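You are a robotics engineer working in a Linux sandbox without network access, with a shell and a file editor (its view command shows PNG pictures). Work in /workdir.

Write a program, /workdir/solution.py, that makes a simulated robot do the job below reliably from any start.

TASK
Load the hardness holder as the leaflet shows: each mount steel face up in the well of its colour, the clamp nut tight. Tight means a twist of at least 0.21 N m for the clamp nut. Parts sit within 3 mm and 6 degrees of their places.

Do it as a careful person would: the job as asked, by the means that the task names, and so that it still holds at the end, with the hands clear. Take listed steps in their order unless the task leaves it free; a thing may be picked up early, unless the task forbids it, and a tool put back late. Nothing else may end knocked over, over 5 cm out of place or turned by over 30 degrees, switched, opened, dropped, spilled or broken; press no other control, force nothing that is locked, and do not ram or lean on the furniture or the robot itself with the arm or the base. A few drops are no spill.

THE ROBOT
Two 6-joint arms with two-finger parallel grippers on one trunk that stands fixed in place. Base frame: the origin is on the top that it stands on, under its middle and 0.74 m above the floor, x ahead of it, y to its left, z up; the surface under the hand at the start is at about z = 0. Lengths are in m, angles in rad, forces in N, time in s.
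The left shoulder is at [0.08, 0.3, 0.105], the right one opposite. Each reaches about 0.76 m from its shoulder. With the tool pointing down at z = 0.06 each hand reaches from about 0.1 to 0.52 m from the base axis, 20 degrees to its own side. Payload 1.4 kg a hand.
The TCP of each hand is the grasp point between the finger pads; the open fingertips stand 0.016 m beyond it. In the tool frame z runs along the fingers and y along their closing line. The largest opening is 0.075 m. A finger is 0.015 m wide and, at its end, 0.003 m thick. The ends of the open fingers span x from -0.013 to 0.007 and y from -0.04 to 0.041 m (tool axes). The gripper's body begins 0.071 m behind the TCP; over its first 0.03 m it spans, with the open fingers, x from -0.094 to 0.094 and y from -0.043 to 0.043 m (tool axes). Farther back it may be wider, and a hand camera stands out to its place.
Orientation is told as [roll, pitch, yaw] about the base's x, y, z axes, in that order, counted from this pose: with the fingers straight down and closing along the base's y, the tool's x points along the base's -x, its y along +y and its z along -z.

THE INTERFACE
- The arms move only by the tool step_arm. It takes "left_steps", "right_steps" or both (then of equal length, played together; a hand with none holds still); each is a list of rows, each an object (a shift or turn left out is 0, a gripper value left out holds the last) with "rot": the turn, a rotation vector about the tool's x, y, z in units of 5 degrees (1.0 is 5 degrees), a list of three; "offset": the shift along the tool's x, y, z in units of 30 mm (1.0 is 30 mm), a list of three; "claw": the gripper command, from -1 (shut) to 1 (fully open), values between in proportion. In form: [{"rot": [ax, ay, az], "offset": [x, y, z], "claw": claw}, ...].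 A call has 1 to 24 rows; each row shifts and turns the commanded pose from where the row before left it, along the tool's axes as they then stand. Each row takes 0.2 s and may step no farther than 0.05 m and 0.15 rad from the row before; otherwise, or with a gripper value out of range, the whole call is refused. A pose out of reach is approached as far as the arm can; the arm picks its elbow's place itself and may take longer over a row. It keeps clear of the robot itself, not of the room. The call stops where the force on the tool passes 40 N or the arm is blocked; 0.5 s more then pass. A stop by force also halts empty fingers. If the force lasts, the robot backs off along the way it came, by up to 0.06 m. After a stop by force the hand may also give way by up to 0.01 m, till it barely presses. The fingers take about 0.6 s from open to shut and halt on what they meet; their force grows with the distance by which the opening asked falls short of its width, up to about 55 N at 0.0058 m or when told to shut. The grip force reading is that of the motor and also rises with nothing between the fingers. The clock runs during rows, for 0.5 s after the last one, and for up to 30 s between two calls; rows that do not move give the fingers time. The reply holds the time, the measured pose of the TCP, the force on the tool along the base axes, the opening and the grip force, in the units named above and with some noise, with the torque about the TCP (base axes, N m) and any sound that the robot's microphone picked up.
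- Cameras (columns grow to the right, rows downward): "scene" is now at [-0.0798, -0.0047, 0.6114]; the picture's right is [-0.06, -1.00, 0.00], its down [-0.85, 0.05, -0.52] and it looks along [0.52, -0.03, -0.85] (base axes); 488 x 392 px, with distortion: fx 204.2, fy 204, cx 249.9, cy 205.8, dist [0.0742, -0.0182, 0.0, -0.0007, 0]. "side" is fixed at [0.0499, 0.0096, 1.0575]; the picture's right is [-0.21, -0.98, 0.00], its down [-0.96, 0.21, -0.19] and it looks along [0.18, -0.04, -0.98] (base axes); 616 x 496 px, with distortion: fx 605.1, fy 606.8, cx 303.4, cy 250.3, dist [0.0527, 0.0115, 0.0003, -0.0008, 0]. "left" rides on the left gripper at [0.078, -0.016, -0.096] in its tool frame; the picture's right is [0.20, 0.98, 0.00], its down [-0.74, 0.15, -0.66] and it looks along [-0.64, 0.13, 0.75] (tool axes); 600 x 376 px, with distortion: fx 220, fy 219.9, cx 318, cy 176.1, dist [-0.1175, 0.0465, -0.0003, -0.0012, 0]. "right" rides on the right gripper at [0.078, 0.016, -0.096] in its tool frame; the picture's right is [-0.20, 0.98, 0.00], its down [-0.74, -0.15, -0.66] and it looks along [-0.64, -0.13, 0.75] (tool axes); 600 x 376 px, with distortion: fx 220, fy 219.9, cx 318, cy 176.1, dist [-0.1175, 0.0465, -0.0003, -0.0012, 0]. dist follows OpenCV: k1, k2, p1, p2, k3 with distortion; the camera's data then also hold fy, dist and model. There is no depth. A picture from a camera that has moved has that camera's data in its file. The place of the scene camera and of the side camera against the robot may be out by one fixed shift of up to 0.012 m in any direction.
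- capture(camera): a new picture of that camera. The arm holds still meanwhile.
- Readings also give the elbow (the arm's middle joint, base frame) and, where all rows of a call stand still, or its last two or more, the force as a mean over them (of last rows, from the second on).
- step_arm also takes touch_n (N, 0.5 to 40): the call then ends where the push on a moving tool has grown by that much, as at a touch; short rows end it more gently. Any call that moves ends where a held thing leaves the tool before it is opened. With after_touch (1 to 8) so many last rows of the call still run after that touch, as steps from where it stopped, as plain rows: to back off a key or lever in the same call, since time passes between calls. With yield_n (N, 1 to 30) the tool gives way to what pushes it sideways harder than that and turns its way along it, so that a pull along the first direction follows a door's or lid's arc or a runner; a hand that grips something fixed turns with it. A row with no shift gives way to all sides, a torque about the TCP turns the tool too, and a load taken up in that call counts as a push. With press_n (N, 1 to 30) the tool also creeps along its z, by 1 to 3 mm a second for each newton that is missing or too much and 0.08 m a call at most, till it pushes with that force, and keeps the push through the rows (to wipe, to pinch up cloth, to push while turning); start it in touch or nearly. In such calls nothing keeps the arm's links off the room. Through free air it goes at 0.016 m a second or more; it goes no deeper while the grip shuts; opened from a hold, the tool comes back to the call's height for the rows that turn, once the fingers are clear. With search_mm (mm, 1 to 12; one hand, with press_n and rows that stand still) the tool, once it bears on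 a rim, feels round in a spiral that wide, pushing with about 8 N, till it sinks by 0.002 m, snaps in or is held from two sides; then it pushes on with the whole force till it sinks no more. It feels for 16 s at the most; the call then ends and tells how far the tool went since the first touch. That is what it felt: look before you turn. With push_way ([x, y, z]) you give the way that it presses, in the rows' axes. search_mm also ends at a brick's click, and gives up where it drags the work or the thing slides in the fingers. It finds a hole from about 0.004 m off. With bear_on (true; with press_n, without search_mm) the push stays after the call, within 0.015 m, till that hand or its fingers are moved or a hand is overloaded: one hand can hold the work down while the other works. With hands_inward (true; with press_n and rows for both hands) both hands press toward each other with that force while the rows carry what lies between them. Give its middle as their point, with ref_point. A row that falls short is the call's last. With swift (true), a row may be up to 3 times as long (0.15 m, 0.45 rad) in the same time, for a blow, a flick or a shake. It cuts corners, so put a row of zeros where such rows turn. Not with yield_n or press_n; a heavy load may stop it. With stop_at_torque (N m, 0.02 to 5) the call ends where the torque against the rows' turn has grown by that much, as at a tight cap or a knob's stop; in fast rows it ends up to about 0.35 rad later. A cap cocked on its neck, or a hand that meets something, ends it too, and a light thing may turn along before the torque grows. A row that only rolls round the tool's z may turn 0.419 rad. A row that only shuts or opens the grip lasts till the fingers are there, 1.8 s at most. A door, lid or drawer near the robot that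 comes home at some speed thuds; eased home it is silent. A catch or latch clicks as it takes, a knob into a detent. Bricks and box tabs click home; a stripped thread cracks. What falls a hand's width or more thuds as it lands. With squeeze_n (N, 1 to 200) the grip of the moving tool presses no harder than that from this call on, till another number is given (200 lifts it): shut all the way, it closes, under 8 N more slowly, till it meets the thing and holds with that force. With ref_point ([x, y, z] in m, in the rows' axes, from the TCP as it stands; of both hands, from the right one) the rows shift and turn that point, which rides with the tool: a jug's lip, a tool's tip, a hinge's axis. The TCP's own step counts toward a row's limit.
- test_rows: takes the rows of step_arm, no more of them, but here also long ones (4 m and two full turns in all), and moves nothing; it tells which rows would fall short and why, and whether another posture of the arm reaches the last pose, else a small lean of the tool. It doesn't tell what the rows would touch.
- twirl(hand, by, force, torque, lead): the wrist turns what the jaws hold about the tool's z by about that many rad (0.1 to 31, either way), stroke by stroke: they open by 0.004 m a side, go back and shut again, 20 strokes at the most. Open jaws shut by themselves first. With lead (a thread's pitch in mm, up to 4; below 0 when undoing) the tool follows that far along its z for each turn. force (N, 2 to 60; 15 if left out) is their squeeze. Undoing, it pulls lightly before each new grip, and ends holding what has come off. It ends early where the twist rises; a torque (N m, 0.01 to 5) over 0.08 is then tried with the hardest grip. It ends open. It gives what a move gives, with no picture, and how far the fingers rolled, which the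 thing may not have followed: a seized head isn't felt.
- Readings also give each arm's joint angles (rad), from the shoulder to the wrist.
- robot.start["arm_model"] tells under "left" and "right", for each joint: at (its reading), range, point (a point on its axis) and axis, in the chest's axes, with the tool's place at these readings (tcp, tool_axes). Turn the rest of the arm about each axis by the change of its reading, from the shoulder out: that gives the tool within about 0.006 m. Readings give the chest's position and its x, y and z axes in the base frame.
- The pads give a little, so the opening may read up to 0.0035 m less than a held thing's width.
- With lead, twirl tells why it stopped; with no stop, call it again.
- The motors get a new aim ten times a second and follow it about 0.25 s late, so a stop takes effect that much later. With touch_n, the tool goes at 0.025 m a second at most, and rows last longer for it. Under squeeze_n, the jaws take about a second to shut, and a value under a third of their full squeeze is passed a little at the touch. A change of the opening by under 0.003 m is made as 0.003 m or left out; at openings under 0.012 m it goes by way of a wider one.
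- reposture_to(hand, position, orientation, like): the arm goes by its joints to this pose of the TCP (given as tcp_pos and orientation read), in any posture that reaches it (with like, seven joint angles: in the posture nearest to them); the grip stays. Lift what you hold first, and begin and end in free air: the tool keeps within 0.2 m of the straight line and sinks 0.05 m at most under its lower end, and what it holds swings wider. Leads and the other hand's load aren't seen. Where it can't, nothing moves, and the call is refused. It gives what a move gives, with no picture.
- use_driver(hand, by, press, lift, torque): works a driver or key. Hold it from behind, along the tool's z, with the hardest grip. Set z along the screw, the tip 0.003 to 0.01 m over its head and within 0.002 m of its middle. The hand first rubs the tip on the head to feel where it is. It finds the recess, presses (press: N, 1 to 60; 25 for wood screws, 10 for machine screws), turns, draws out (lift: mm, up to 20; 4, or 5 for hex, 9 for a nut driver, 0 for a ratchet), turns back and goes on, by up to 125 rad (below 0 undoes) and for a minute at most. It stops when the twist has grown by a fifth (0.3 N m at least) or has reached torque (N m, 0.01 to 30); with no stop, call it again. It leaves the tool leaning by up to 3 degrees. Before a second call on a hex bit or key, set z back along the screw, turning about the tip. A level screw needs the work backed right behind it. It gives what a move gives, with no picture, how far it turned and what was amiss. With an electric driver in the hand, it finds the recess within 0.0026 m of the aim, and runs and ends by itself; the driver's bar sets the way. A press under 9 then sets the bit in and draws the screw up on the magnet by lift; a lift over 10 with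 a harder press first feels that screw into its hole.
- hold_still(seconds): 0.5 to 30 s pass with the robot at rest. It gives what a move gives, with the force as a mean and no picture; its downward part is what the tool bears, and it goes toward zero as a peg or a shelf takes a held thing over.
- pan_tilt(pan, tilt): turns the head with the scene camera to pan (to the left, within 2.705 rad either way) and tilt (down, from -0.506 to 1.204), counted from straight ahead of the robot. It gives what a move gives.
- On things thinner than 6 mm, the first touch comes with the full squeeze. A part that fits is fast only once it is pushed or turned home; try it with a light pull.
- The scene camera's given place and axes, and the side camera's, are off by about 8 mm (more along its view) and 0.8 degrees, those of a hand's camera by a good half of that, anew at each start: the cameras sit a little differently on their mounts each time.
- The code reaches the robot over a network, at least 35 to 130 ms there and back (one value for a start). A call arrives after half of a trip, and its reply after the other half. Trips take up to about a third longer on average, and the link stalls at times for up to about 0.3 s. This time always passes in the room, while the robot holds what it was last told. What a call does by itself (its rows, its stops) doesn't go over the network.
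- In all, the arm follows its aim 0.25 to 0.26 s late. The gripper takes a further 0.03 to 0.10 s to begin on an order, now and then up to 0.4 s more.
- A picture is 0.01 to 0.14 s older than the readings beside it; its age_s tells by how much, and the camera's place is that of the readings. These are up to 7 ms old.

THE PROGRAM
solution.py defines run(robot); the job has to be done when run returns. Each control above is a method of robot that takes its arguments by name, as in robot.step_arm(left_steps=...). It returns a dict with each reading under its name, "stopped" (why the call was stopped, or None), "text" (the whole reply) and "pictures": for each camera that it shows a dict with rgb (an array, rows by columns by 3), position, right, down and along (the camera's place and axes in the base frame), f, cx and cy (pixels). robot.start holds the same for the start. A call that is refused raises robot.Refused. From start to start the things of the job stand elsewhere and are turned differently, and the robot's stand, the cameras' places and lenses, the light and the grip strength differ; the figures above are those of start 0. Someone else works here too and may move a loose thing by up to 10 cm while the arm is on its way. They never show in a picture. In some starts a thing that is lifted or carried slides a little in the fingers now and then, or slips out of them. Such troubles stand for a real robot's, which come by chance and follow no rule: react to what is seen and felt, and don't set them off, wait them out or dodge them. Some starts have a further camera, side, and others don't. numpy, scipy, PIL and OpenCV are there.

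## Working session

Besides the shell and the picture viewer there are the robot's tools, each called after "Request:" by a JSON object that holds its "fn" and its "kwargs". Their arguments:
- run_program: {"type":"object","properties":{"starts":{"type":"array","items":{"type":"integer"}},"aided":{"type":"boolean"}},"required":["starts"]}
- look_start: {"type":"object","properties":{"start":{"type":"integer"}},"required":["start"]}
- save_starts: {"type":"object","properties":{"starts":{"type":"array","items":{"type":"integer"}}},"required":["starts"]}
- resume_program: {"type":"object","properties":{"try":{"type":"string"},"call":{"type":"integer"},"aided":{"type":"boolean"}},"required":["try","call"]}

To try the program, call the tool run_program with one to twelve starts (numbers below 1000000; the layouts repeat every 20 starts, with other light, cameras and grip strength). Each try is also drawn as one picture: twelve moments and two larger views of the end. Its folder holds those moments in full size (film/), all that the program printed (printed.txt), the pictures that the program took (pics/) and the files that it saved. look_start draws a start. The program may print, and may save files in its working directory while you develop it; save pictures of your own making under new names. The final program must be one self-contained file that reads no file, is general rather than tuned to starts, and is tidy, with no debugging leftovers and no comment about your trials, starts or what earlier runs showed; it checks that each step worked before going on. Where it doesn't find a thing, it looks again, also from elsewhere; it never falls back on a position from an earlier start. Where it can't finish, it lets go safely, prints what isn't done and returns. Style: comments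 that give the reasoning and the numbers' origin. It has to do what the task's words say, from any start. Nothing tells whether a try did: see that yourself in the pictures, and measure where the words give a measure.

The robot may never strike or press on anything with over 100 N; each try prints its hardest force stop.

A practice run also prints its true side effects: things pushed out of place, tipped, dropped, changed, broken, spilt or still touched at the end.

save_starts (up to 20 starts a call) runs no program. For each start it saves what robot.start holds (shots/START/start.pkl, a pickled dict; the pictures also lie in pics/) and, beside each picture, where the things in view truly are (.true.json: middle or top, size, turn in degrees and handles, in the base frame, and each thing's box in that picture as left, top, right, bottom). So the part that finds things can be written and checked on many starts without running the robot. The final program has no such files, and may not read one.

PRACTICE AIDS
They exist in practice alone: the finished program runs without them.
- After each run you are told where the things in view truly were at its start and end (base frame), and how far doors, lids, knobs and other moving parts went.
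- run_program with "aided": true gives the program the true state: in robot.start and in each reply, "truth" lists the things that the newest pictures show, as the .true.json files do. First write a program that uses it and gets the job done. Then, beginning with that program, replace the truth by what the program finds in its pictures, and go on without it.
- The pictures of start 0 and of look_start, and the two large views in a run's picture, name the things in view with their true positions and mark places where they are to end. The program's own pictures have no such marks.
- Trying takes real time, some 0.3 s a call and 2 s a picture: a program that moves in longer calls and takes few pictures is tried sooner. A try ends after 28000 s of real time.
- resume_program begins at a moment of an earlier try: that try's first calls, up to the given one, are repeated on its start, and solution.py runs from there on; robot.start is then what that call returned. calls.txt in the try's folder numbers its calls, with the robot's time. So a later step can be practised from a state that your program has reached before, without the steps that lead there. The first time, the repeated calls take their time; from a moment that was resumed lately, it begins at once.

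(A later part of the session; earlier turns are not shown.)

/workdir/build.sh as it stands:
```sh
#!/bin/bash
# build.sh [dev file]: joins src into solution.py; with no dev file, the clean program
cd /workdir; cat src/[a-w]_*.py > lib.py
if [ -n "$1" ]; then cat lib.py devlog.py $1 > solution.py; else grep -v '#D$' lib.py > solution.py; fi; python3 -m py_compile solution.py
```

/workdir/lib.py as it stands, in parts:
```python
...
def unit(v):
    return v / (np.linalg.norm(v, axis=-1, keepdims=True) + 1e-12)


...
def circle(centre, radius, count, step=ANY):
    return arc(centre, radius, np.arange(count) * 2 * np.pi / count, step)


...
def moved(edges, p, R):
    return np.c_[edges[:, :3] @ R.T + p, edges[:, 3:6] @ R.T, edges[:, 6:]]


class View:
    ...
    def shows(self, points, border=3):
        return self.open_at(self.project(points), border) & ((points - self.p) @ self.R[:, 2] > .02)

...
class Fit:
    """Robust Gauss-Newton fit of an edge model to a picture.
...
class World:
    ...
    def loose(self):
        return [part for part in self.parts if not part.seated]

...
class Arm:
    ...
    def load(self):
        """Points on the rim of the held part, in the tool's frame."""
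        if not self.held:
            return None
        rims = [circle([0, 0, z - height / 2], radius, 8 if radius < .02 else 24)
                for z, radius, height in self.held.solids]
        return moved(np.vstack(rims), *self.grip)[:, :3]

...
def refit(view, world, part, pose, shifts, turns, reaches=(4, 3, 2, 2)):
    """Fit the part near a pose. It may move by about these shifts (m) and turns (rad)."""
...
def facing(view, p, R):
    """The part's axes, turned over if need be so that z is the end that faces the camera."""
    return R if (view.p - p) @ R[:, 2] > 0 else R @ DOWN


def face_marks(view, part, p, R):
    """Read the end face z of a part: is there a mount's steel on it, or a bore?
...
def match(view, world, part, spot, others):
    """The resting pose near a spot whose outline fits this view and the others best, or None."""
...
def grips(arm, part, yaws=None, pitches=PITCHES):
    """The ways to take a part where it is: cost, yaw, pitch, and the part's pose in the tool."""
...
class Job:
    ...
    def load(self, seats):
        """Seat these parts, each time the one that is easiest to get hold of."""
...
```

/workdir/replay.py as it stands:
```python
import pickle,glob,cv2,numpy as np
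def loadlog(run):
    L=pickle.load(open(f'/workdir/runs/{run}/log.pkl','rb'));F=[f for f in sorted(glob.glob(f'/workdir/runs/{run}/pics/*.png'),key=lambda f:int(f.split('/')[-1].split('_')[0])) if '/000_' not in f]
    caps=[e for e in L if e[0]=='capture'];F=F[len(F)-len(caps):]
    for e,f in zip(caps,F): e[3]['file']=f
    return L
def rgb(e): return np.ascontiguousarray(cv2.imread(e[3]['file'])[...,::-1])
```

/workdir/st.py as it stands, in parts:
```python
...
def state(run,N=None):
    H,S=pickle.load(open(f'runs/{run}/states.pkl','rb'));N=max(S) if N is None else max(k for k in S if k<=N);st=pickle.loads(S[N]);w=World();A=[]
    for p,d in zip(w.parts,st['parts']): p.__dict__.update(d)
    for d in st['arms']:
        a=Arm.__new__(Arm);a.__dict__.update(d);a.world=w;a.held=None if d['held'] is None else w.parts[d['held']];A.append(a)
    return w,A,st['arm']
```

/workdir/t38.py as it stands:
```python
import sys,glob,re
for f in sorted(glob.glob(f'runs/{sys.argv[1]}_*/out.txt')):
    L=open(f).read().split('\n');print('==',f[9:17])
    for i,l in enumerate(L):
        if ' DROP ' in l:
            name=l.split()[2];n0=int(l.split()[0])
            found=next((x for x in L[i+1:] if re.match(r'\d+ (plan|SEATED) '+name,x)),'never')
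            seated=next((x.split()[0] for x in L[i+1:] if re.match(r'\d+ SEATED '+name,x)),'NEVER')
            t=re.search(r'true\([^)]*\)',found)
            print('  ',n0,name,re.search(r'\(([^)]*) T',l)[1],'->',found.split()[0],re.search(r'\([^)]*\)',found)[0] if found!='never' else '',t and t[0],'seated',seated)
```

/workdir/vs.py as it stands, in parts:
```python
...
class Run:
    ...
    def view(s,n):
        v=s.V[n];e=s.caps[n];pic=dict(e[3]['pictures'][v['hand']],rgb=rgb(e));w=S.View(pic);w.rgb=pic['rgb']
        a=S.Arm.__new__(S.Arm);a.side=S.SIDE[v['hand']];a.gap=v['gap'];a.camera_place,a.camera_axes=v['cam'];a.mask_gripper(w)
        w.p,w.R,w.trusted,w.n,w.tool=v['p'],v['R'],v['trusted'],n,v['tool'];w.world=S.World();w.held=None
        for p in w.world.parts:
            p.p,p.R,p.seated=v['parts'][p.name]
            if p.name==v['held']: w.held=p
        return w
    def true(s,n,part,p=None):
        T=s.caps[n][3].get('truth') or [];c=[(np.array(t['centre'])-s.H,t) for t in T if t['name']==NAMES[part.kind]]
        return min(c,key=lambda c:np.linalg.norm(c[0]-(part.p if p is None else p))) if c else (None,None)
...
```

```bash
cd /workdir && cat sh.py vs.py t34.py st.py res.py; export OMP_NUM_THREADS=1; python3 sh.py 022_start127 '[780,786,793,798,818,822]' 3
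```

```text
import sys,cv2,numpy as np
from replay import loadlog,rgb
from mont import montage
def pics(run,ns,cols=3,scale=1,crop=None,path='v/a.png'):
    L={e[1]:e for e in loadlog(run) if e[0]=='capture'}
    ims=[rgb(L[n]) for n in ns if n in L];lab=[n for n in ns if n in L]
    if crop: ims=[im[crop[0]:crop[1],crop[2]:crop[3]] for im in ims]
    montage(ims,cols,path,scale,lab)
if __name__=='__main__':
    a=sys.argv
    if len(a)>3: pics(a[1],eval(a[2]),int(a[3]),2,eval(a[4]) if len(a)>4 else (20,230,170,440))
    else: pics(a[1],eval(a[2]))
"""views of a logged job run, with masks, worlds and truth"""
import pickle,numpy as np,cv2
from replay import *
import lib as S
np.set_printoptions(precision=1,suppress=True,linewidth=200)
NAMES=dict(mount='polished mount',pin='guide pin',cover='window cover',washer='clamp washer',nut='clamp nut')
class Run:
    def __init__(s,run):
        s.L=loadlog(run);s.V=pickle.load(open(f'/workdir/runs/{run}/views.pkl','rb'));s.caps={e[1]:e for e in s.L if e[0]=='capture'}
        h=[t['centre'] for e in s.L for t in (e[-1].get('truth') or []) if t['name']=='holder base'];s.H=np.array(h[0])*[1,1,0] if h else None
    def view(s,n):
        v=s.V[n];e=s.caps[n];pic=dict(e[3]['pictures'][v['hand']],rgb=rgb(e));w=S.View(pic);w.rgb=pic['rgb']
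        a=S.Arm.__new__(S.Arm);a.side=S.SIDE[v['hand']];a.gap=v['gap'];a.camera_place,a.camera_axes=v['cam'];a.mask_gripper(w)
        w.p,w.R,w.trusted,w.n,w.tool=v['p'],v['R'],v['trusted'],n,v['tool'];w.world=S.World();w.held=None
        for p in w.world.parts:
            p.p,p.R,p.seated=v['parts'][p.name]
            if p.name==v['held']: w.held=p
        return w
    def true(s,n,part,p=None):
        T=s.caps[n][3].get('truth') or [];c=[(np.array(t['centre'])-s.H,t) for t in T if t['name']==NAMES[part.kind]]
        return min(c,key=lambda c:np.linalg.norm(c[0]-(part.p if p is None else p))) if c else (None,None)
def draw(v,pts,c,size=80,k=5):
    u=np.round(v.project(c));im=cv2.resize(cv2.getRectSubPix(v.rgb,(size+1,size+1),tuple(map(float,u))),None,fx=k,fy=k,interpolation=cv2.INTER_CUBIC)
    for x,ok in zip(v.project(pts),v.shows(pts)): cv2.circle(im,tuple(np.round((x-u+size/2+.5)*k-.5).astype(int).tolist()),1,(255,0,255) if ok else (0,255,255),-1)
    return im
import sys,time
from vs import *
from lib import *
R=Run(sys.argv[1]);name=sys.argv[2];lo,hi=map(int,sys.argv[3:5])
for n in sorted(R.V):
    if not lo<=n<=hi or R.V[n]['held']: continue
    v=R.view(n);w=v.world;part=[p for p in w.parts if p.name.startswith(name)][0];part.forget()
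    c=np.array(eval(sys.argv[5]))*1e-3
    if not v.shows(c,10) or np.linalg.norm(c-v.p)>.33: continue
    t=time.time();fits=[f for f in observe(v,w,[]) if f.like==(part.kind,part.colour)]
    print(n,'d %.2f'%np.linalg.norm(c-v.p),'%.1fs'%(time.time()-t),' | '.join('%s T%.0f h%.0f sup %.2f like %.2f sc %.2f'%(f.p*1e3,np.degrees(tilt(f.R)),np.degrees(np.arctan2(f.R[1,2],f.R[0,2])),f.support,likeness(v,w,part,f.p,f.R),f.score) for f in sorted(fits,key=lambda f:-f.score)[:2]))
import pickle
from lib import *
np.set_printoptions(precision=2,suppress=True,linewidth=200)
def state(run,N=None):
    H,S=pickle.load(open(f'runs/{run}/states.pkl','rb'));N=max(S) if N is None else max(k for k in S if k<=N);st=pickle.loads(S[N]);w=World();A=[]
    for p,d in zip(w.parts,st['parts']): p.__dict__.update(d)
    for d in st['arms']:
        a=Arm.__new__(Arm);a.__dict__.update(d);a.world=w;a.held=None if d['held'] is None else w.parts[d['held']];A.append(a)
    return w,A,st['arm']
"""res.py RUN N [extra dev file]: build solution.py that resumes from the state saved at call N"""
import sys,pickle,base64,zlib,os,numpy as np
run,N=sys.argv[1],int(sys.argv[2])
if os.path.exists(f'runs/{run}/state_{N}.pkl'):
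    st=pickle.load(open(f'runs/{run}/state_{N}.pkl','rb'));L=pickle.load(open(f'runs/{run}/log.pkl','rb'))
    H=[np.array(t['centre'])*[1,1,0] for t in L[0][1]['truth'] if t['name']=='holder base'][0]
else:
    H,S=pickle.load(open(f'runs/{run}/states.pkl','rb'));st=pickle.loads(S[N])
st.update(n=N,H=H)
open('dev_res.py','w').write("STATE = '%s'\n"%base64.b64encode(zlib.compress(pickle.dumps(st))).decode()+(open(sys.argv[3]).read() if len(sys.argv)>3 else ''))
os.system('./build.sh dev_res.py')
```

View /workdir/v/a.png

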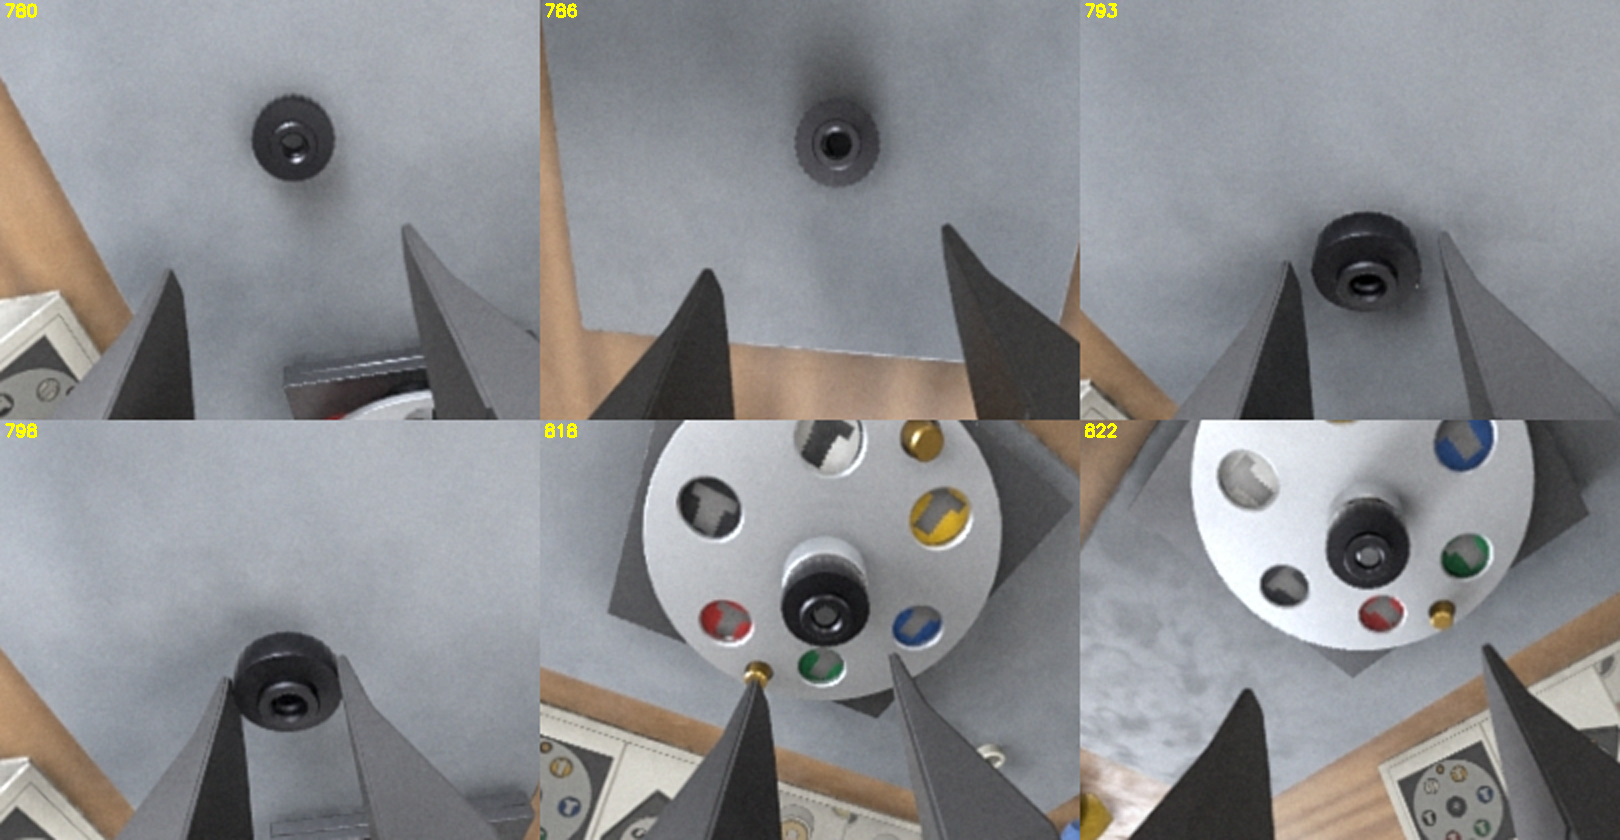

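```bash
cd /workdir && export OMP_NUM_THREADS=1 OPENBLAS_NUM_THREADS=1; ./build.sh; python3 t38.py 022 | cut -c1-200 | head -50; python3 t38.py 021 | cut -c1-200 | head -60
cat > t45.py <<'E'
from st import *
import sys,time
for run,name in (('022_start125',None),('022_start134',None),('022_start128',None)):
    w,A,_=state(run)
    for part in w.loose():
        if part.p is None: continue
        c=[grips(a,part)[0][:1] for a in A]
        print(run,part.name,part.p*1e3,part.R[:,2],c)
        if any(len(x) for x in c): continue
        near=[o for o in w.parts if o is not part and o.p is not None and np.linalg.norm(o.p-part.p)<.08]
        for k in (1,2,3):
            for os in itertools.combinations(near,k):
                ps=[o.p for o in os]
                for o in os:o.p=None
                c=[grips(a,part)[0][:1] for a in A]
                for o,p in zip(os,ps):o.p=p
                print('   ',[o.name for o in os],c)
E
python3 t45.py
```

```text
== start120
   389 second 41.5 314.3 56.0 -> 426 (44.0 191.3 27.0 T0 y-68) true(48 181 16 T90 y112) seated 570
   587 window 74.4 -206.6 46.1 -> 600 (42.8 -96.1 40.2 T15 y10) true(43 -96 41 T16 y10) seated 642
   690 clamp 52.9 270.1 18.5 -> 697 (52.7 270.1 18.0 T0 y0) true(52 270 18 T0 y27) seated 722
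== start121
   352 second -65.8 0.9 54.5 -> 361 (-65.6 -0.2 39.0 T0 y0) true(-66 0 39 T0 y77) seated 391
   453 window 33.4 -295.5 45.2 -> 467 (27.9 -70.1 53.3 T27 y-3) true(28 -70 54 T27 y175) seated 509
   531 washer 2.9 -3.2 90.2 -> 536 (-0.0 0.8 64.1 T0 y0) true(0 1 64 T0 y-96) seated 536
   549 clamp 82.0 279.7 42.9 -> 614 (37.9 116.7 27.5 T90 y4) true(39 117 27 T90 y-91) seated 714
== start125
   163 yellow -103.7 318.6 37.0 -> 170 (-13.0 -28.5 45.0 T90 y-121) true(-13 -28 45 T90 y-152) seated NEVER
== start127
   144 blue -84.4 -242.6 49.3 -> 165 (7.9 -167.0 23.7 T23 y140) true(9 -167 24 T159 y-96) seated 607
   392 window 67.9 -223.3 20.6 -> 399 (70.0 -225.9 19.9 T0 y7) true(70 -226 20 T0 y7) seated 700
   740 clamp -119.7 80.4 38.8 -> 753 (-44.2 24.4 55.1 T0 y0) true(-44 24 53 T14 y-65) seated NEVER
== start128
   286 first -106.4 -10.3 48.2 -> 601 (-45.4 17.9 58.9 T0 y0) true(210 -39 6 T90 y90) seated NEVER
== start129
   336 window 64.0 -290.4 43.4 -> 349 (28.5 -67.1 53.9 T27 y-0) true(29 -67 55 T27 y178) seated 380
== start134
   317 second -17.5 307.6 56.5 -> 327 (-51.1 1.7 36.0 T90 y-1) true(-51 2 36 T90 y179) seated NEVER
== start137
   52 green 44.3 24.3 53.4 -> 61 (46.9 26.9 32.0 T0 y-2) true(47 27 32 T0 y-3) seated 99
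   336 second -42.0 321.6 57.4 -> 349 (-41.8 36.3 47.0 T0 y0) true(-45 34 59 T0 y134) seated 553
   572 window 45.3 -283.5 48.1 -> 585 (7.2 -10.4 84.8 T31 y1) true(8 -10 84 T32 y-4) seated 623
   641 washer -2.9 -2.7 94.7 -> 654 (-25.0 -25.1 48.8 T0 y0) true(-25 -26 49 T180 y-146) seated 695
== start100
   93 yellow 5.5 126.0 49.2 -> 102 (-27.7 129.7 20.0 T180 y0) true(-28 129 20 T180 y112) seated 189
   442 window 78.0 -207.6 48.1 -> never  None seated NEVER
== start101
   215 blue -133.2 -228.1 3.2 -> 224 (-126.8 -238.4 10.0 T0 y28) true(-122 -237 10 T0 y27) seated 283
   338 second -110.9 324.2 47.5 -> 345 (-136.1 -30.6 6.0 T90 y-2) true(-135 -31 6 T90 y-2) seated 403
   418 window 31.8 -296.8 43.5 -> never  None seated NEVER
== start102
   52 blue -34.9 -277.3 48.0 -> 59 (3.0 42.9 40.0 T0 y0) true(3 43 40 T0 y-2) seated 85
   218 green -118.3 313.2 45.3 -> 226 (-169.8 384.5 10.0 T0 y-131) true(-170 385 10 T0 y-131) seated NEVER
== start106
   103 red -72.9 -131.2 19.9 -> 110 (-70.5 -130.9 20.0 T0 y84) true(-71 -130 20 T0 y87) seated 149
   259 yellow -53.6 189.9 29.4 -> 263 (-50.3 190.4 20.0 T0 y128) true(-50 190 20 T0 y127) seated 306
   351 first 110.7 -72.2 53.9 -> 358 (105.5 -59.1 27.0 T0 y0) true(106 -58 27 T0 y156) seated NEVER
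== start107
   128 red -65.8 -129.0 51.5 -> 135 (53.9 -49.0 40.0 T0 y4) true(54 -49 40 T0 y4) seated 167
   271 green 13.3 128.3 20.2 -> 278 (13.9 129.3 20.0 T0 y34) true(14 130 20 T0 y34) seated 304
   431 washer -49.7 263.9 20.2 -> 438 (-50.1 265.8 20.0 T0 y0) true(-50 266 20 T0 y0) seated 467
== start109
   220 red 47.4 -29.1 46.1 -> 231 (47.4 -28.8 32.0 T0 y11) true(47 -28 32 T0 y11) seated 263
   391 washer -48.6 265.7 52.2 -> 404 (-14.8 226.5 12.0 T0 y0) true(-15 226 12 T0 y-66) seated 431
   459 clamp 130.3 272.9 17.4 -> 466 (126.9 272.6 18.0 T0 y0) true(127 272 18 T0 y46) seated 498
== start110
   140 green 57.6 150.1 45.0 -> 147 (46.9 52.7 45.0 T90 y-48) true(47 53 45 T90 y-48) seated 216
   439 washer -1.2 1.3 86.3 -> 444 (0.2 -0.2 64.0 T0 y0) true(0 -1 64 T0 y-134) seated 444
   455 clamp -78.6 145.6 46.4 -> 468 (-25.9 58.4 55.0 T0 y0) true(-26 58 55 T0 y36) seated 505
== start113
   48 green 47.2 27.1 47.1 -> 59 (46.7 27.1 32.0 T0 y0) true(47 27 32 T0 y0) seated 102
   370 window 1.1 -0.7 94.8 -> 375 (-0.1 -0.7 52.3 T0 y-0) true(0 0 52 T0 y-180) seated 375
   421 clamp 37.3 249.4 51.4 -> 434 (4.1 52.2 55.3 T0 y0) true(6 52 54 T25 y27) seated NEVER
== start115
   110 black 116.6 180.1 49.2 -> 142 (-10.8 -50.6 40.0 T0 y0) true(-17 -57 40 T0 y-6) seated 210
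   226 green 43.3 24.1 51.6 -> 233 (46.9 27.2 40.0 T0 y-0) true(47 27 32 T0 y-2) seated 264
   605 washer -50.0 267.7 49.4 -> 619 (14.1 55.1 48.9 T0 y0) true(14 55 49 T0 y-156) seated 650
   663 clamp -115.3 -11.2 38.8 -> 676 (-68.1 -10.7 57.7 T13 y-100) true(-68 -12 55 T0 y-46) seated 715
== start118
   42 blue -36.7 -233.0 20.0 -> 49 (-30.0 -234.6 20.0 T0 y18) true(-30 -234 20 T0 y18) seated 80
   235 green 134.9 51.8 20.0 -> 242 (134.1 52.4 20.0 T0 y-131) true(134 53 20 T0 y-131) seated 267
022_start125 yellow mount [-12.98 -28.5   45.02] [0.89 0.46 0.  ] [array([], dtype=float64), array([], dtype=float64)]
    ['white mount'] [array([], dtype=float64), array([], dtype=float64)]
    ['black mount'] [array([0.99]), array([], dtype=float64)]
    ['red mount'] [array([], dtype=float64), array([], dtype=float64)]
    ['white mount', 'black mount'] [array([0.99]), array([], dtype=float64)]
    ['white mount', 'red mount'] [array([], dtype=float64), array([], dtype=float64)]
    ['black mount', 'red mount'] [array([0.99]), array([], dtype=float64)]
    ['white mount', 'black mount', 'red mount'] [array([0.99]), array([], dtype=float64)]
022_start125 first guide pin [  2.78 154.19  26.98] [0. 0. 1.] [array([0.1]), array([0.])]
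022_start125 second guide pin [-47.68 303.54  26.93] [0. 0. 1.] [array([0.88]), array([0.])]
022_start125 window cover [  74.67 -205.57   20.09] [0.   0.01 1.  ] [array([0.]), array([], dtype=float64)]
022_start125 washer [-50.   265.01  20.03] [0. 0. 1.] [array([0.39]), array([0.])]
022_start125 clamp nut [ 49.43 140.62  17.99] [0. 0. 1.] [array([0.1]), array([0.])]
022_start134 second guide pin [-17.48 307.65  56.54] [-0.01  0.    1.  ] [array([], dtype=float64), array([0.1])]
022_start134 window cover [   1.37 -293.32   19.96] [0.01 0.   1.  ] [array([0.]), array([], dtype=float64)]
022_start134 washer [-49.77 265.13  20.01] [0. 0. 1.] [array([2.44]), array([0.])]
022_start134 clamp nut [110.79 158.17  17.95] [0. 0. 1.] [array([2.38]), array([0.])]
022_start128 window cover [  74.9  -205.5    20.19] [-0.01  0.    1.  ] [array([0.]), array([], dtype=float64)]
022_start128 washer [-50.48 266.63  20.01] [0. 0. 1.] [array([0.39]), array([0.])]
022_start128 clamp nut [ 55.31 245.6   17.99] [0. 0. 1.] [array([0.87]), array([0.])]
```

```bash
cd /workdir && export OMP_NUM_THREADS=1 OPENBLAS_NUM_THREADS=1; cp -r src src_v5; cat > t45.py <<'E'
from st import *
import sys,time,pickle
for run,name in (('022_start134','second'),('022_start128','first'),('021_start102','green')):
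    w,A,_=state(run)
    V=pickle.load(open(f'runs/{run}/views.pkl','rb'));v=V[max(V)]
    for p in w.parts: p.p,p.R,p.seated=v['parts'][p.name]
    for a in A:a.held=None
    for part in w.loose():
        if part.p is None or not part.name.startswith(name): continue
        c=[grips(a,part)[0][:1] for a in A]
        print(run,part.name,part.p*1e3,part.R[:,2],c)
        if any(len(x) for x in c): continue
        near=[o for o in w.parts if o is not part and o.p is not None and np.linalg.norm(o.p-part.p)<.08]
        for k in (1,2,3):
            for os in itertools.combinations(near,k):
                ps=[o.p for o in os]
                for o in os:o.p=None
                t=time.time();c=[grips(a,part)[0][:1] for a in A]
                for o,p in zip(os,ps):o.p=p
                print('   ',[o.name for o in os],c,'%.2f'%(time.time()-t))
E
python3 t45.py; grep "plan\|INTERR\|GAVE\|cross" runs/022_start134/out.txt | tail -12 | cut -c1-200;  grep "plan\|INTERR\|GAVE\|cross" runs/021_start102/out.txt | tail -8 | cut -c1-200; grep -n "plan clamp\|INTERR\|GAVE\|cross\|feel clamp\|shut" runs/021_start113/out.txt | tail -32 | cut -c1-200
```

```text
022_start128 first guide pin [210.38 -38.89   5.98] [-0.12 -0.99 -0.  ] [array([], dtype=float64), array([], dtype=float64)]
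021_start102 green mount [-170.58  384.4     9.97] [0. 0. 1.] [array([], dtype=float64), array([], dtype=float64)]
207 plan blue (-143.9 -243.9 10.0 T0 y117) q3.7 seen true(-144 -242 10 T0 y117) left cost 6.4 yaw 225 pitch -40 relay [-55.  130.   23.7] T16
240 plan blue (13.4 129.6 20.0 T0 y-63) q5.5 seen true(14 130 20 T0 y-61) left cost 0.0 yaw 0 pitch 0 FINAL [ 0. 54. 32.] T0
277 plan first (48.7 210.5 27.0 T0 y0) q5.3  true(49 210 27 T0 y149) left cost 0.8 yaw 0 pitch -16 FINAL [66.  0. 39.] T0
306 plan second (-21.2 306.6 27.0 T0 y0) q4.3  true(-21 307 27 T0 y-27) left cost 0.1 yaw 15 pitch 0 FINAL [-66.   0.  39.] T0
319 INTERRUPTED a part has slipped out of the fingers
327 cross (array([-51.1,   1.7,  36. ]), np.float64(0.5022872788061967))
327 plan second (-51.1 1.7 36.0 T90 y-1) q1.0 inferred true(-51 2 36 T90 y179) none
327 GAVE UP there is no way to take the second guide pin
327 plan second (-51.1 1.7 36.0 T90 y-1) q1.0 inferred true(-51 2 36 T90 y179) none
327 GAVE UP there is no way to take the second guide pin
327 plan second (-51.1 1.7 36.0 T90 y-1) q1.0 inferred true(-51 2 36 T90 y179) none
327 GAVE UP there is no way to take the second guide pin
272 plan green (-170.6 384.4 10.0 T0 y-131) q3.4 seen true(-170 385 10 T0 y-131) none
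272 GAVE UP there is no way to take the green mount
275 plan green (-170.8 384.8 10.0 T0 y-131) q3.4 seen true(-170 385 10 T0 y-131) left cost 50.3 yaw 300 pitch 40 relay [ 15.  130.   23.7] T16
280 INTERRUPTED the robot would meet itself
280 plan green (-170.8 384.8 10.0 T0 y-131) q3.4 seen true(-170 385 10 T0 y-131) left cost 60.0 yaw 45 pitch 40 relay [-55.  160.   23.7] T16
286 INTERRUPTED the robot would meet itself
286 plan green (-170.8 384.8 10.0 T0 y-131) q3.4 seen true(-170 385 10 T0 y-131) none
286 GAVE UP there is no way to take the green mount
69:132 INTERRUPTED the part is not where it was
77:148   shut 28.7
93:175   shut 28.3
111:205   shut 28.3
126:236 INTERRUPTED the part is not where it was
132:252   shut 28.3
166:287   shut 10.6
190:327   shut 10.4
209:362   shut 33.1
216:371 INTERRUPTED a part has slipped out of the fingers
223:385   shut 28.5
238:409 plan clamp (37.7 248.9 18.0 T0 y0) q4.7  true(37 249 18 T0 y151) left cost 0.8 yaw 45 pitch -16 FINAL [ 0.  0. 83.] T0
242:418   shut 34.8
243:419   feel clamp (37.4 249.3 18.4 T0 y-0) q1.0  true(37 249 18 T0 y151) fix 0.94/78 sup 0.78 grip [ 0.8  0.  12.3] [-15.9   0.1] gap 34.8 F [-1.2  0.7  4.7]
244:421   feel clamp (37.3 249.4 51.4 T0 y0) q1.0  true(37 249 51 T0 y151) fix 0.94/82 sup 0.81 grip [ 1.   0.1 12.1] [-15.9   0.1] gap 34.8 F [ 1.1  0.4 -3.1]
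247:422 INTERRUPTED a part has slipped out of the fingers
253:434 cross (array([ 4.1, 52.2, 55.3]), np.float64(0.607173940899158))
254:434 plan clamp (4.1 52.2 55.3 T0 y0) q1.0 inferred true(6 52 54 T25 y27) right cost 0.6 yaw 60 pitch -8 FINAL [ 0.  0. 83.] T0
255:448   shut 35.9
256:449   feel clamp (4.7 52.4 55.7 T0 y0) q1.0 inferred true(5 52 54 T25 y27) fix 0.86/224 sup 0.42 grip [-3.4 -0.2 12.1] [-7.1  0. ] gap 35.9 F [ 3.3  4.8 -0.2]
257:451   feel clamp (5.0 52.9 85.4 T0 y-0) q1.0 inferred true(6 53 84 T25 y27) fix 0.90/240 sup 0.39 grip [-3.  -0.3 12.4] [-7.1  0. ] gap 35.9 F [-2.4 -4.2 -2.5]
259:453   feel clamp (7.5 -2.0 99.7 T29 y-16) q1.0 inferred true(6 -5 103 T26 y11) fix 0.89/275 sup 0.55 grip [-5.7 -0.2 17.6] [21.6  0. ] gap 35.9 F [0.3 0.7 0.9]
260:456   feel clamp (80.9 104.3 58.9 T58 y-16) q1.0 inferred true(85 109 54 T23 y13) fix 0.85/127 sup 0.63 grip [ 1.6 -0.8  8.1] [40.4  0. ] gap 35.9 F [-1.7 -2.4 -1.5]
261:457 INTERRUPTED a part has slipped out of the fingers
265:465 plan clamp (87.2 115.7 27.5 T90 y-48) q3.2 inferred true(87 116 27 T90 y-87) none
266:465 GAVE UP there is no way to take the clamp nut
268:467 plan clamp (84.0 119.3 27.5 T90 y-48) q3.1 inferred true(87 116 27 T90 y-87) none
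269:467 GAVE UP there is no way to take the clamp nut
271:469 plan clamp (83.9 119.6 27.5 T90 y-49) q3.0 inferred true(87 116 27 T90 y-87) right cost 14.1 yaw -49 pitch 32 relay [ -55. -140.   21.] T18
273:472 INTERRUPTED things are not as they were seen before
274:472 plan clamp (83.6 119.6 27.5 T90 y-49) q1.0 inferred true(87 116 27 T90 y-87) none
275:472 GAVE UP there is no way to take the clamp nut
```

```bash
cd /workdir && export OMP_NUM_THREADS=1 OPENBLAS_NUM_THREADS=1; grep "black" runs/022_start121/out.txt | grep -v "search\|pick" | cut -c1-170 | tail -22; cat t25.py; cat > t46.py <<'E'
import sys,pickle,numpy as np,glob
from replay import loadlog
for d in sorted(glob.glob(f'runs/{sys.argv[1]}_start*')):
    L=loadlog(d.split('/')[1]);last={};ev=[]
    H=[np.array(t['centre'])*[1,1,0] for e in L for t in (e[-1].get('truth') or []) if t['name']=='holder base'][0]
    for e in L[1:]:
        for t in e[-1].get('truth') or []:
            c=np.array(t['centre'])-H
            if t['name']=='polished mount' and abs(c[2]-.032)<.001 and abs(np.hypot(*c[:2])-.054)<.003:
                k=int(round((np.degrees(np.arctan2(c[1],c[0]))-30)/60))%6;y=(t['yaw']+90+180)%360-180
                if k not in last or abs(y-last[k])>=1: ev.append((k,e[1],round(y,1)));last[k]=y
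    print(d[5:],' | '.join(' '.join('%d:%g'%(n,y) for kk,n,y in ev if kk==k) for k in range(6)))
E
python3 t46.py 022; python3 t46.py 020
```

```text
133 plan black (139.1 219.3 20.0 T0 y-2) q2.4 seen true(140 220 20 T0 y-2) left cost 2.1 yaw 330 pitch -24 FINAL [ -0. -54.  32.] T0
145   feel black (142.6 222.5 20.6 T0 y-3) q1.0 seen true(142 223 21 T2 y0) fix 0.63/98 sup 0.83 grip [ 0.1  0.7 15.3] [-23.2   0.2] gap 28.7 F [0.2 0.1 3.5]
147   feel black (143.0 223.3 50.5 T0 y-4) q1.0 seen true(142 224 50 T2 y0) fix 0.65/115 sup 0.76 grip [ 0.1  0.7 15.2] [-23.2   0.2] gap 28.7 F [ 0.5 -0.1 -2.9]
147 put black (143.0 223.3 50.5 T0 y-4) q1.0 seen true(142 224 50 T2 y0) left cost 2.6 yaw 0 pitch 0 FINAL [ -0. -54.  32.] T0
149   feel black (-9.8 -52.6 42.3 T2 y-1) q1.0 seen true(-11 -52 44 T3 y2) fix 0.85/285 sup 0.57 grip [-0.   0.5 15.2] [-23.2   0.2] gap 28.7 F [ 2.1 -5.7  0.7]
152   feel black (0.2 -54.4 45.1 T0 y-1) q1.0 seen true(-1 -54 47 T1 y3) fix 0.85/279 sup 0.58 grip [ 0.1  0.6 15.3] [-23.2   0.2] gap 28.7 F [ 2.1 -6.   0.4]
154   feel black (-0.6 -52.5 38.6 T0 y-0) q1.0 seen true(-1 -52 41 T2 y3) fix 0.86/278 sup 0.57 grip [ 0.6  0.4 15.7] [-23.2   0.2] gap 28.7 F [ 0.4  1.1 -0.1]
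158   feel black (-3.0 -53.8 45.9 T0 y-1) q1.0 seen true(-4 -53 48 T2 y3) fix 0.85/283 sup 0.52 grip [ 0.2  0.7 15.4] [-23.2   0.2] gap 28.6 F [ 1.1 -5.7  0.5]
160   feel black (-0.6 -55.7 44.6 T0 y0) q1.0 seen true(-2 -55 46 T1 y4) fix 0.86/282 sup 0.61 grip [ 0.   0.6 15.3] [-23.2   0.2] gap 28.6 F [ 2.7 -5.4  0.5]
164   feel black (-2.3 -54.8 46.4 T0 y-0) q1.0 seen true(-4 -54 48 T1 y3) fix 0.85/278 sup 0.57 grip [-0.   0.6 15.2] [-23.2   0.2] gap 28.6 F [ 2.5 -4.9  0.9]
166   feel black (0.5 -53.7 41.6 T0 y0) q1.0 seen true(-1 -53 43 T2 y3) fix 0.85/278 sup 0.63 grip [ 0.1  0.4 15.4] [-23.2   0.2] gap 28.6 F [ 2.6 -6.2  0.2]
168   feel black (0.9 -54.1 31.8 T1 y1) q1.0 seen true(0 -54 34 T2 y4) fix 0.84/263 sup 0.59 grip [ 0.3  0.5 15.5] [-23.2   0.2] gap 28.6 F [ 0.9 -2.5  6.2]
170   feel black (1.0 -54.2 31.6 T1 y0) q1.0 seen true(0 -54 34 T2 y4) fix 0.85/261 sup 0.59 grip [ 0.4  0.5 15.6] [-23.2   0.2] gap 28.6 F [ 0.4 -2.4  6.5]
173 SEATED black (-0.8 -54.3 31.7 T0 y1) q1.0 seen true(-1 -54 32 T0 y3)
332 SEATED black (0.0 -54.2 32.0 T0 y2) q1.0 seen true(-1 -54 32 T0 y3)
332 review black (0.0 -54.2 32.0 T0 y2) q1.0 seen true(-1 -54 32 T0 y3) [3.1 3.1 2.1]
440 SEATED black (-0.1 -54.3 32.0 T0 y3) q1.0 seen true(-1 -54 32 T0 y3)
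440 review black (-0.1 -54.3 32.0 T0 y3) q1.0 seen true(-1 -54 32 T0 y3) [4. 3. 4.]
import re,sys,glob,numpy as np
rows=[]
for f in sorted(glob.glob(f'runs/{sys.argv[1]}_*/out.txt')):
    d={}
    for l in open(f):
        m=re.match(r'\d+ SEATED (green|blue|yellow|white|black|red) .* y(-?\d+)\) q.*y(-?\d+)\)',l)
        if m: d.setdefault(m[1],[]).append((int(m[2]),int(m[3])))
    print(f[9:16],' '.join('%s:%s/%d'%(k[:3],','.join(str(a) for a,b in v),v[-1][1]) for k,v in d.items()))
022_start120 123:1 | 232:-2 | 65:1 | 334:0 | 201:0 203:-1 527:0 | 172:-1
022_start121 69:-1 | 322:-2 | 95:0 | 129:0 | 171:3 455:4 803:5 | 196:-1
022_start125 58:-1 | 120:0 |  | 257:0 | 90:1 | 216:-1
022_start127 504:0 | 603:0 | 451:-1 | 50:1 | 100:1 770:0 | 128:-1 769:-2
022_start128 51:0 70:1 84:0 149:-1 151:0 213:-1 252:0 | 125:-1 | 213:-3 | 184:-1 | 264:0 | 151:0 287:-1
022_start129 54:0 | 89:3 | 126:0 | 173:2 573:1 586:2 | 213:1 | 242:0
022_start134 62:0 | 265:-1 | 155:0 | 89:-1 | 196:1 | 132:0
022_start137 53:-3 95:0 | 139:-1 | 162:0 | 281:1 | 193:-2 194:-3 195:-2 | 224:-1 229:-2
020_start83 223:0 | 190:0 | 330:0 | 68:1 | 159:0 | 112:-1 598:0
020_start84 82:0 | 312:-1 | 197:1 | 420:1 630:0 | 234:1 | 283:0
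020_start85 115:0 | 236:-1 239:-2 | 311:0 | 390:1 | 197:0 | 344:0
020_start90 194:-2 | 227:-1 | 77:1 | 255:0 | 145:-3 | 115:-1
020_start91 313:1 | 169:0 442:1 | 119:0 | 229:1 232:4 346:0 | 88:1 | 61:-1 64:-3
020_start92 99:-1 204:-2 206:-5 426:-4 443:-5 500:-4 | 173:1 | 206:-1 | 250:1 251:0 369:1 | 68:-1 427:0 428:-1 434:0 435:-1 500:0 | 128:0 526:1
020_start94 69:-1 | 274:1 | 162:0 | 104:0 107:-1 585:0 | 204:0 | 137:0
020_start96 93:-1 | 118:0 607:1 | 143:-1 | 166:-1 | 309:1 | 201:-1 204:-3
020_start97 146:-2 149:-1 | 76:1 | 107:0 | 286:1 289:3 | 174:-5 | 215:-1
020_start98 376:2 | 67:0 | 290:0 |  | 320:1 | 351:-1
020_start99 67:0 | 211:-1 214:-2 474:-1 | 92:1 | 176:0 | 123:-1 | 151:0
```

```bash
cd /workdir && export OMP_NUM_THREADS=1 OPENBLAS_NUM_THREADS=1; cat > t47.py <<'E'
import re,glob,numpy as np
rows=[]
for f in sorted(glob.glob('runs/02[0-9]_*/out.txt')+glob.glob('runs/019_*/out.txt')):
    for l in open(f):
        m=re.match(r'(\d+) review (\w+) \(.* y(-?\d+)\) q.*true\(.* y(-?\d+)\) \[(.*)\]',l)
        if m: rows.append((f[5:17],int(m[1]),m[2],int(m[3]),int(m[4]),m[5]))
e=np.array([r[3]-r[4] for r in rows]);t=np.array([r[4] for r in rows])
print(len(rows),'err sd %.2f'%e.std(),np.unique(e,return_counts=True),'true',np.unique(t,return_counts=True))
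for r in rows:
    if abs(r[4])>=3 or abs(r[3])>=3 or abs(r[3]-r[4])>=3: print(r)
E
python3 t47.py; grep "black" runs/020_start97/out.txt | grep -v "search\|pick" | cut -c1-170 | tail -14
```

```text
132 err sd 0.78 (array([-2, -1,  0,  1,  2,  3]), array([ 4, 19, 81, 24,  3,  1])) true (array([-158,   -4,   -3,   -2,   -1,    0,    1,    2,    3]), array([ 1,  1,  3, 12, 22, 52, 33,  4,  4]))
('021_start100', 339, 'green', -2, -3, '-2.8 -2.8 -2.8')
('021_start110', 325, 'black', -2, -4, '-3.6 -4.6 -2.6')
('021_start113', 277, 'blue', 0, -3, '-1.1 -3.1 -3.1')
('021_start115', 440, 'black', -158, -158, '-158.8 -157.8 -158.8')
('022_start121', 332, 'black', 2, 3, '3.1 3.1 2.1')
('022_start121', 440, 'black', 3, 3, '4. 3. 4.')
('022_start128', 274, 'yellow', -2, -3, '-3.1 -3.1 -0.1')
('022_start129', 252, 'blue', 1, 3, '2.3 3.3')
('022_start129', 323, 'blue', 3, 3, '3.7 3.7 2.7')
150 plan black (128.2 227.0 20.0 T0 y-166) q2.9 seen true(128 226 20 T0 y-166) left cost 0.2 yaw 449 pitch -8 FINAL [ -0. -54.  32.] T0
161   feel black (129.6 227.3 20.9 T0 y-163) q1.0 seen true(130 227 20 T0 y-168) fix 0.88/59 sup 0.84 grip [ 0.1  0.3 18.4] [-7.9 -0.1] gap 28.3 F [ 0.  -0.6  0.6]
163   feel black (129.3 227.1 49.4 T0 y-163) q1.0 seen true(130 227 49 T0 y-168) fix 0.87/64 sup 0.85 grip [ 0.1  0.3 18.5] [-7.9 -0.1] gap 28.3 F [ 0.2  0.8 -1.1]
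163 put black (129.3 227.1 49.4 T0 y-163) q1.0 seen true(130 227 49 T0 y-168) left cost 0.2 yaw 0 pitch 0 FINAL [ -0. -54.  32.] T0
166   feel black (-3.2 -59.8 57.9 T1 y-2) q1.0 seen true(-3 -60 58 T1 y-7) fix 0.83/257 sup 0.84 grip [ 0.1  0.3 19. ] [-7.9 -0.1] gap 28.3 F [-0.4 -0.4  0.8]
169   feel black (0.2 -54.9 48.1 T0 y-0) q1.0 seen true(0 -55 49 T1 y-5) fix 0.86/262 sup 0.79 grip [ 0.   0.2 19.2] [-7.9 -0.1] gap 28.3 F [ 1.8 -4.3  0.7]
171   feel black (-0.5 -53.8 39.6 T0 y0) q1.0 seen true(0 -54 41 T0 y-5) fix 0.86/262 sup 0.56 grip [ 0.1  0.1 19.2] [-7.9 -0.1] gap 28.3 F [-1.  -0.2  0.5]
173   feel black (-0.1 -54.4 33.7 T0 y0) q1.0 seen true(0 -54 35 T0 y-5) fix 0.80/265 sup 0.85 grip [ 0.2  0.1 19.2] [-7.9 -0.1] gap 28.3 F [ 0.4 -0.2  0.5]
175   feel black (-0.1 -54.4 31.1 T1 y0) q1.0 seen true(0 -54 32 T0 y-5) fix 0.82/264 sup 0.97 grip [ 0.2  0.1 19.2] [-7.9 -0.1] gap 28.3 F [ 0.2 -1.   5.7]
178 SEATED black (-0.1 -53.8 31.9 T0 y0) q1.0 seen true(0 -54 32 T0 y-5)
292 SEATED black (-0.3 -54.4 32.0 T0 y-1) q1.0 seen true(0 -54 32 T0 y-5)
```

```bash
cd /workdir && export OMP_NUM_THREADS=1 OPENBLAS_NUM_THREADS=1; sed -n '/^class Fit/,$p' src/b_vision.py; cat > t48.py <<'E'
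import sys,glob
from vs import *
from lib import *
def hub(view,part,p,R):
    R=facing(view,p,R);top=p+R[:,2]*(part.solids[0][2]/2)   # p: the disc's middle
    out=[]
    for r,h in ((.011,.005),(.0053,.005),(.0053,0)):
        e=circle([0,0,h],r,28)
        f=Fit(view,lambda z:moved(e,top+R[:,:2]@z*.0004,R),2,(1.5,1.5) if 0 else (2,2))
        out.append(f.support)
    return out
for run in sys.argv[1:]:
    R=Run(run);k=0
    for n in sorted(R.V):
        p,Rm,seated=R.V[n]['parts']['clamp nut']
        if p is None or np.linalg.norm(p-R.V[n]['p'])>.24: continue
        v=R.view(n);part=v.world.nut
        if not v.shows(p,10): continue
        c,t=R.true(n,part)
        if t is None or np.linalg.norm(c-p)>.008: continue
        k+=1
        if t['tilt']<150 and k%4: continue
        f=refit(v,v.world,part,(p,Rm),np.diag([.001,.001,.001]),[])
        if f.support<.5: continue
        mid=f.p+.0025*f.R[:,2]
        a=face_marks(v,part,f.p,f.R);b=face_marks(v,part,f.p+.005*f.R[:,2],f.R)
        print(run[4:],n,'T%3d'%t['tilt'],'d %.2f slant %2.0f'%(np.linalg.norm(p-v.p),np.degrees(np.arccos(unit(v.p-p)@f.R[:,2]))),'sup %.2f'%f.support,'hub %.2f bore+ %.2f bore0 %.2f'%tuple(hub(v,part,mid,f.R)),'marks %.2f %.2f'%(a[1] if a else -1,b[1] if b else -1))
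E
python3 t48.py 022_start127 022_start120 022_start129 | head -70
```

```text
class Fit:
    """Robust Gauss-Newton fit of an edge model to a picture.

    model(z) gives the edges for parameters z, which are scaled to a unit normal prior; it may move
    the view's camera as well. usable(points) tells which points can be seen. The search narrows
    through the given reaches (px). Afterwards `support` is the share of usable points that lie on
    an edge, and the camera stands where model(self.z) puts it.
    """

    def __init__(self, view, model, count, reaches, usable=None, start=None):
        self.z = np.zeros(count) if start is None else start
        self.information, self.support, self.used = np.eye(count), 0., 0
        for reach in reaches:
            edges = model(self.z)
            seen = (usable or view.shows)(edges[:, :3])
            self.used, self.in_view = seen.sum(), seen.mean()
            if self.used < 6:
                self.support = 0.
                return
            pixels, normals = view.normals(edges[seen])
            offset, strength = view.find_edges(pixels, normals, edges[seen, 6:], reach)
            J = np.stack([((view.project(model(self.z + 1e-3 * e)[seen, :3]) - pixels)
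                           * normals).sum(1) * 1e3 for e in np.eye(count)], 1)
            # Picture grain makes steps of up to about 3 grey levels a pixel; 10 is a clear edge.
            trust = (strength > 3) * strength ** 2 / (strength ** 2 + 100)
            change = np.zeros(count)
            for scale in reach * np.array([.6, .4, .25, .25]):
                miss = offset - J @ change
                weight = trust / (1 + (miss / scale) ** 2) ** 2
                self.information = J.T @ (J * weight[:, None]) + np.eye(count)
                change += np.linalg.solve(self.information,
                                          J.T @ (weight * miss) - change - self.z)
            self.z = self.z + change
            self.support = np.mean(np.exp(-.5 * ((offset - J @ change) / .8) ** 2)
                                   * np.clip((strength - 2) / 5, 0, 1))
        model(self.z)


start127 49 T  0 d 0.20 slant 44 sup 0.84 hub 0.34 bore+ 0.10 bore0 0.65 marks 0.76 0.01
start127 481 T  0 d 0.22 slant 46 sup 0.83 hub 0.44 bore+ 0.30 bore0 0.68 marks 0.70 0.02
start127 558 T  0 d 0.23 slant 43 sup 0.82 hub 0.25 bore+ 0.10 bore0 0.82 marks 0.84 0.09
start127 598 T  0 d 0.23 slant 51 sup 0.82 hub 0.48 bore+ 0.12 bore0 0.85 marks 0.86 0.01
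start127 642 T  0 d 0.23 slant 39 sup 0.86 hub 0.12 bore+ 0.21 bore0 0.81 marks 0.73 0.12
start127 651 T  0 d 0.23 slant 40 sup 0.87 hub 0.21 bore+ 0.15 bore0 0.82 marks 0.78 0.10
start127 660 T  0 d 0.19 slant 34 sup 0.81 hub 0.02 bore+ 0.31 bore0 0.45 marks 0.46 0.02
start127 733 T  0 d 0.16 slant 39 sup 0.78 hub 0.10 bore+ 0.12 bore0 0.64 marks 0.69 0.05
start127 755 T 14 d 0.17 slant 34 sup 0.61 hub 0.16 bore+ 0.22 bore0 0.57 marks 0.01 0.00
start127 764 T 15 d 0.14 slant 42 sup 0.51 hub 0.16 bore+ 0.12 bore0 0.36 marks 0.23 0.03
start127 780 T180 d 0.20 slant  1 sup 0.84 hub 0.14 bore+ 0.65 bore0 0.61 marks 0.01 0.01
start127 782 T180 d 0.17 slant 34 sup 0.64 hub 0.45 bore+ 0.46 bore0 0.41 marks 0.20 0.11
start127 784 T180 d 0.16 slant 38 sup 0.58 hub 0.56 bore+ 0.43 bore0 0.50 marks 0.11 0.07
start127 786 T180 d 0.20 slant  4 sup 0.91 hub 0.42 bore+ 0.70 bore0 0.78 marks 0.57 0.56
start127 789 T180 d 0.17 slant 35 sup 0.60 hub 0.40 bore+ 0.48 bore0 0.48 marks 0.19 0.03
start127 791 T180 d 0.16 slant 38 sup 0.62 hub 0.47 bore+ 0.41 bore0 0.54 marks 0.20 0.13
start127 793 T180 d 0.14 slant 42 sup 0.61 hub 0.47 bore+ 0.48 bore0 0.62 marks 0.07 0.12
start127 796 T180 d 0.14 slant 42 sup 0.67 hub 0.49 bore+ 0.46 bore0 0.58 marks 0.06 0.16
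start127 798 T180 d 0.14 slant 42 sup 0.66 hub 0.50 bore+ 0.46 bore0 0.59 marks 0.05 0.10
start127 800 T179 d 0.14 slant 42 sup 0.57 hub 0.52 bore+ 0.63 bore0 0.70 marks 0.01 0.02
start127 803 T180 d 0.14 slant 42 sup 0.64 hub 0.61 bore+ 0.60 bore0 0.68 marks 0.01 0.02
start127 805 T180 d 0.14 slant 42 sup 0.64 hub 0.58 bore+ 0.61 bore0 0.69 marks 0.01 0.03
start127 809 T180 d 0.14 slant 42 sup 0.66 hub 0.59 bore+ 0.55 bore0 0.63 marks 0.01 0.02
start127 811 T179 d 0.14 slant 42 sup 0.58 hub 0.58 bore+ 0.59 bore0 0.37 marks 0.00 0.03
start127 813 T178 d 0.14 slant 42 sup 0.56 hub 0.48 bore+ 0.65 bore0 0.67 marks 0.03 0.02
start127 815 T178 d 0.14 slant 42 sup 0.59 hub 0.44 bore+ 0.60 bore0 0.64 marks 0.03 0.02
start120 382 T  0 d 0.18 slant 30 sup 0.86 hub 0.00 bore+ 0.40 bore0 0.74 marks 0.34 0.05
start120 428 T  0 d 0.23 slant 41 sup 0.84 hub 0.14 bore+ 0.20 bore0 0.60 marks 0.42 0.01
start120 438 T  0 d 0.15 slant 37 sup 0.86 hub 0.01 bore+ 0.12 bore0 0.45 marks 0.30 0.02
start120 459 T  0 d 0.22 slant 46 sup 0.90 hub 0.37 bore+ 0.20 bore0 0.70 marks 0.46 0.01
start120 468 T  0 d 0.19 slant 55 sup 0.88 hub 0.25 bore+ 0.24 bore0 0.56 marks 0.43 0.02
start120 478 T  0 d 0.21 slant 42 sup 0.88 hub 0.24 bore+ 0.12 bore0 0.67 marks 0.27 0.00
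start120 489 T  0 d 0.17 slant 79 sup 0.80 hub 0.33 bore+ 0.32 bore0 0.48 marks -1.00 -1.00
start120 543 T  0 d 0.23 slant 50 sup 0.83 hub 0.36 bore+ 0.12 bore0 0.61 marks 0.19 0.02
start120 646 T  0 d 0.23 slant 61 sup 0.87 hub 0.24 bore+ 0.30 bore0 0.79 marks 0.46 0.03
start120 654 T  0 d 0.21 slant 65 sup 0.84 hub 0.26 bore+ 0.41 bore0 0.89 marks -1.00 -1.00
start120 685 T  0 d 0.16 slant 46 sup 0.81 hub 0.34 bore+ 0.12 bore0 0.69 marks 0.44 0.00
start120 699 T  0 d 0.17 slant 42 sup 0.87 hub 0.25 bore+ 0.10 bore0 0.77 marks 0.66 0.06
start120 708 T  0 d 0.14 slant 51 sup 0.94 hub 0.32 bore+ 0.11 bore0 0.71 marks 0.35 0.04
start120 717 T  0 d 0.14 slant 51 sup 0.95 hub 0.32 bore+ 0.11 bore0 0.66 marks 0.41 0.04
start120 729 T  0 d 0.15 slant 33 sup 0.74 hub 0.00 bore+ 0.21 bore0 0.90 marks 0.28 0.00
start120 755 T  0 d 0.14 slant 37 sup 0.80 hub 0.03 bore+ 0.07 bore0 0.70 marks 0.20 0.00
start120 787 T  0 d 0.14 slant 37 sup 0.77 hub 0.09 bore+ 0.12 bore0 0.42 marks 0.21 0.00
start120 819 T  0 d 0.14 slant 37 sup 0.84 hub 0.13 bore+ 0.11 bore0 0.40 marks 0.13 0.02
start129 434 T  2 d 0.14 slant 43 sup 0.89 hub 0.30 bore+ 0.11 bore0 0.66 marks 0.75 0.09
start129 445 T  1 d 0.14 slant 43 sup 0.85 hub 0.36 bore+ 0.11 bore0 0.65 marks 0.72 0.10
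start129 455 T  0 d 0.14 slant 43 sup 0.77 hub 0.34 bore+ 0.11 bore0 0.70 marks 0.71 0.06
start129 464 T  0 d 0.15 slant 31 sup 0.77 hub 0.01 bore+ 0.30 bore0 0.85 marks 0.01 0.11
start129 490 T  0 d 0.14 slant 35 sup 0.68 hub 0.02 bore+ 0.12 bore0 0.84 marks 0.00 0.09
start129 522 T  0 d 0.14 slant 35 sup 0.78 hub 0.02 bore+ 0.17 bore0 0.52 marks 0.08 0.09
start129 605 T  0 d 0.18 slant 26 sup 0.58 hub 0.05 bore+ 0.53 bore0 0.78 marks 0.32 0.19
```

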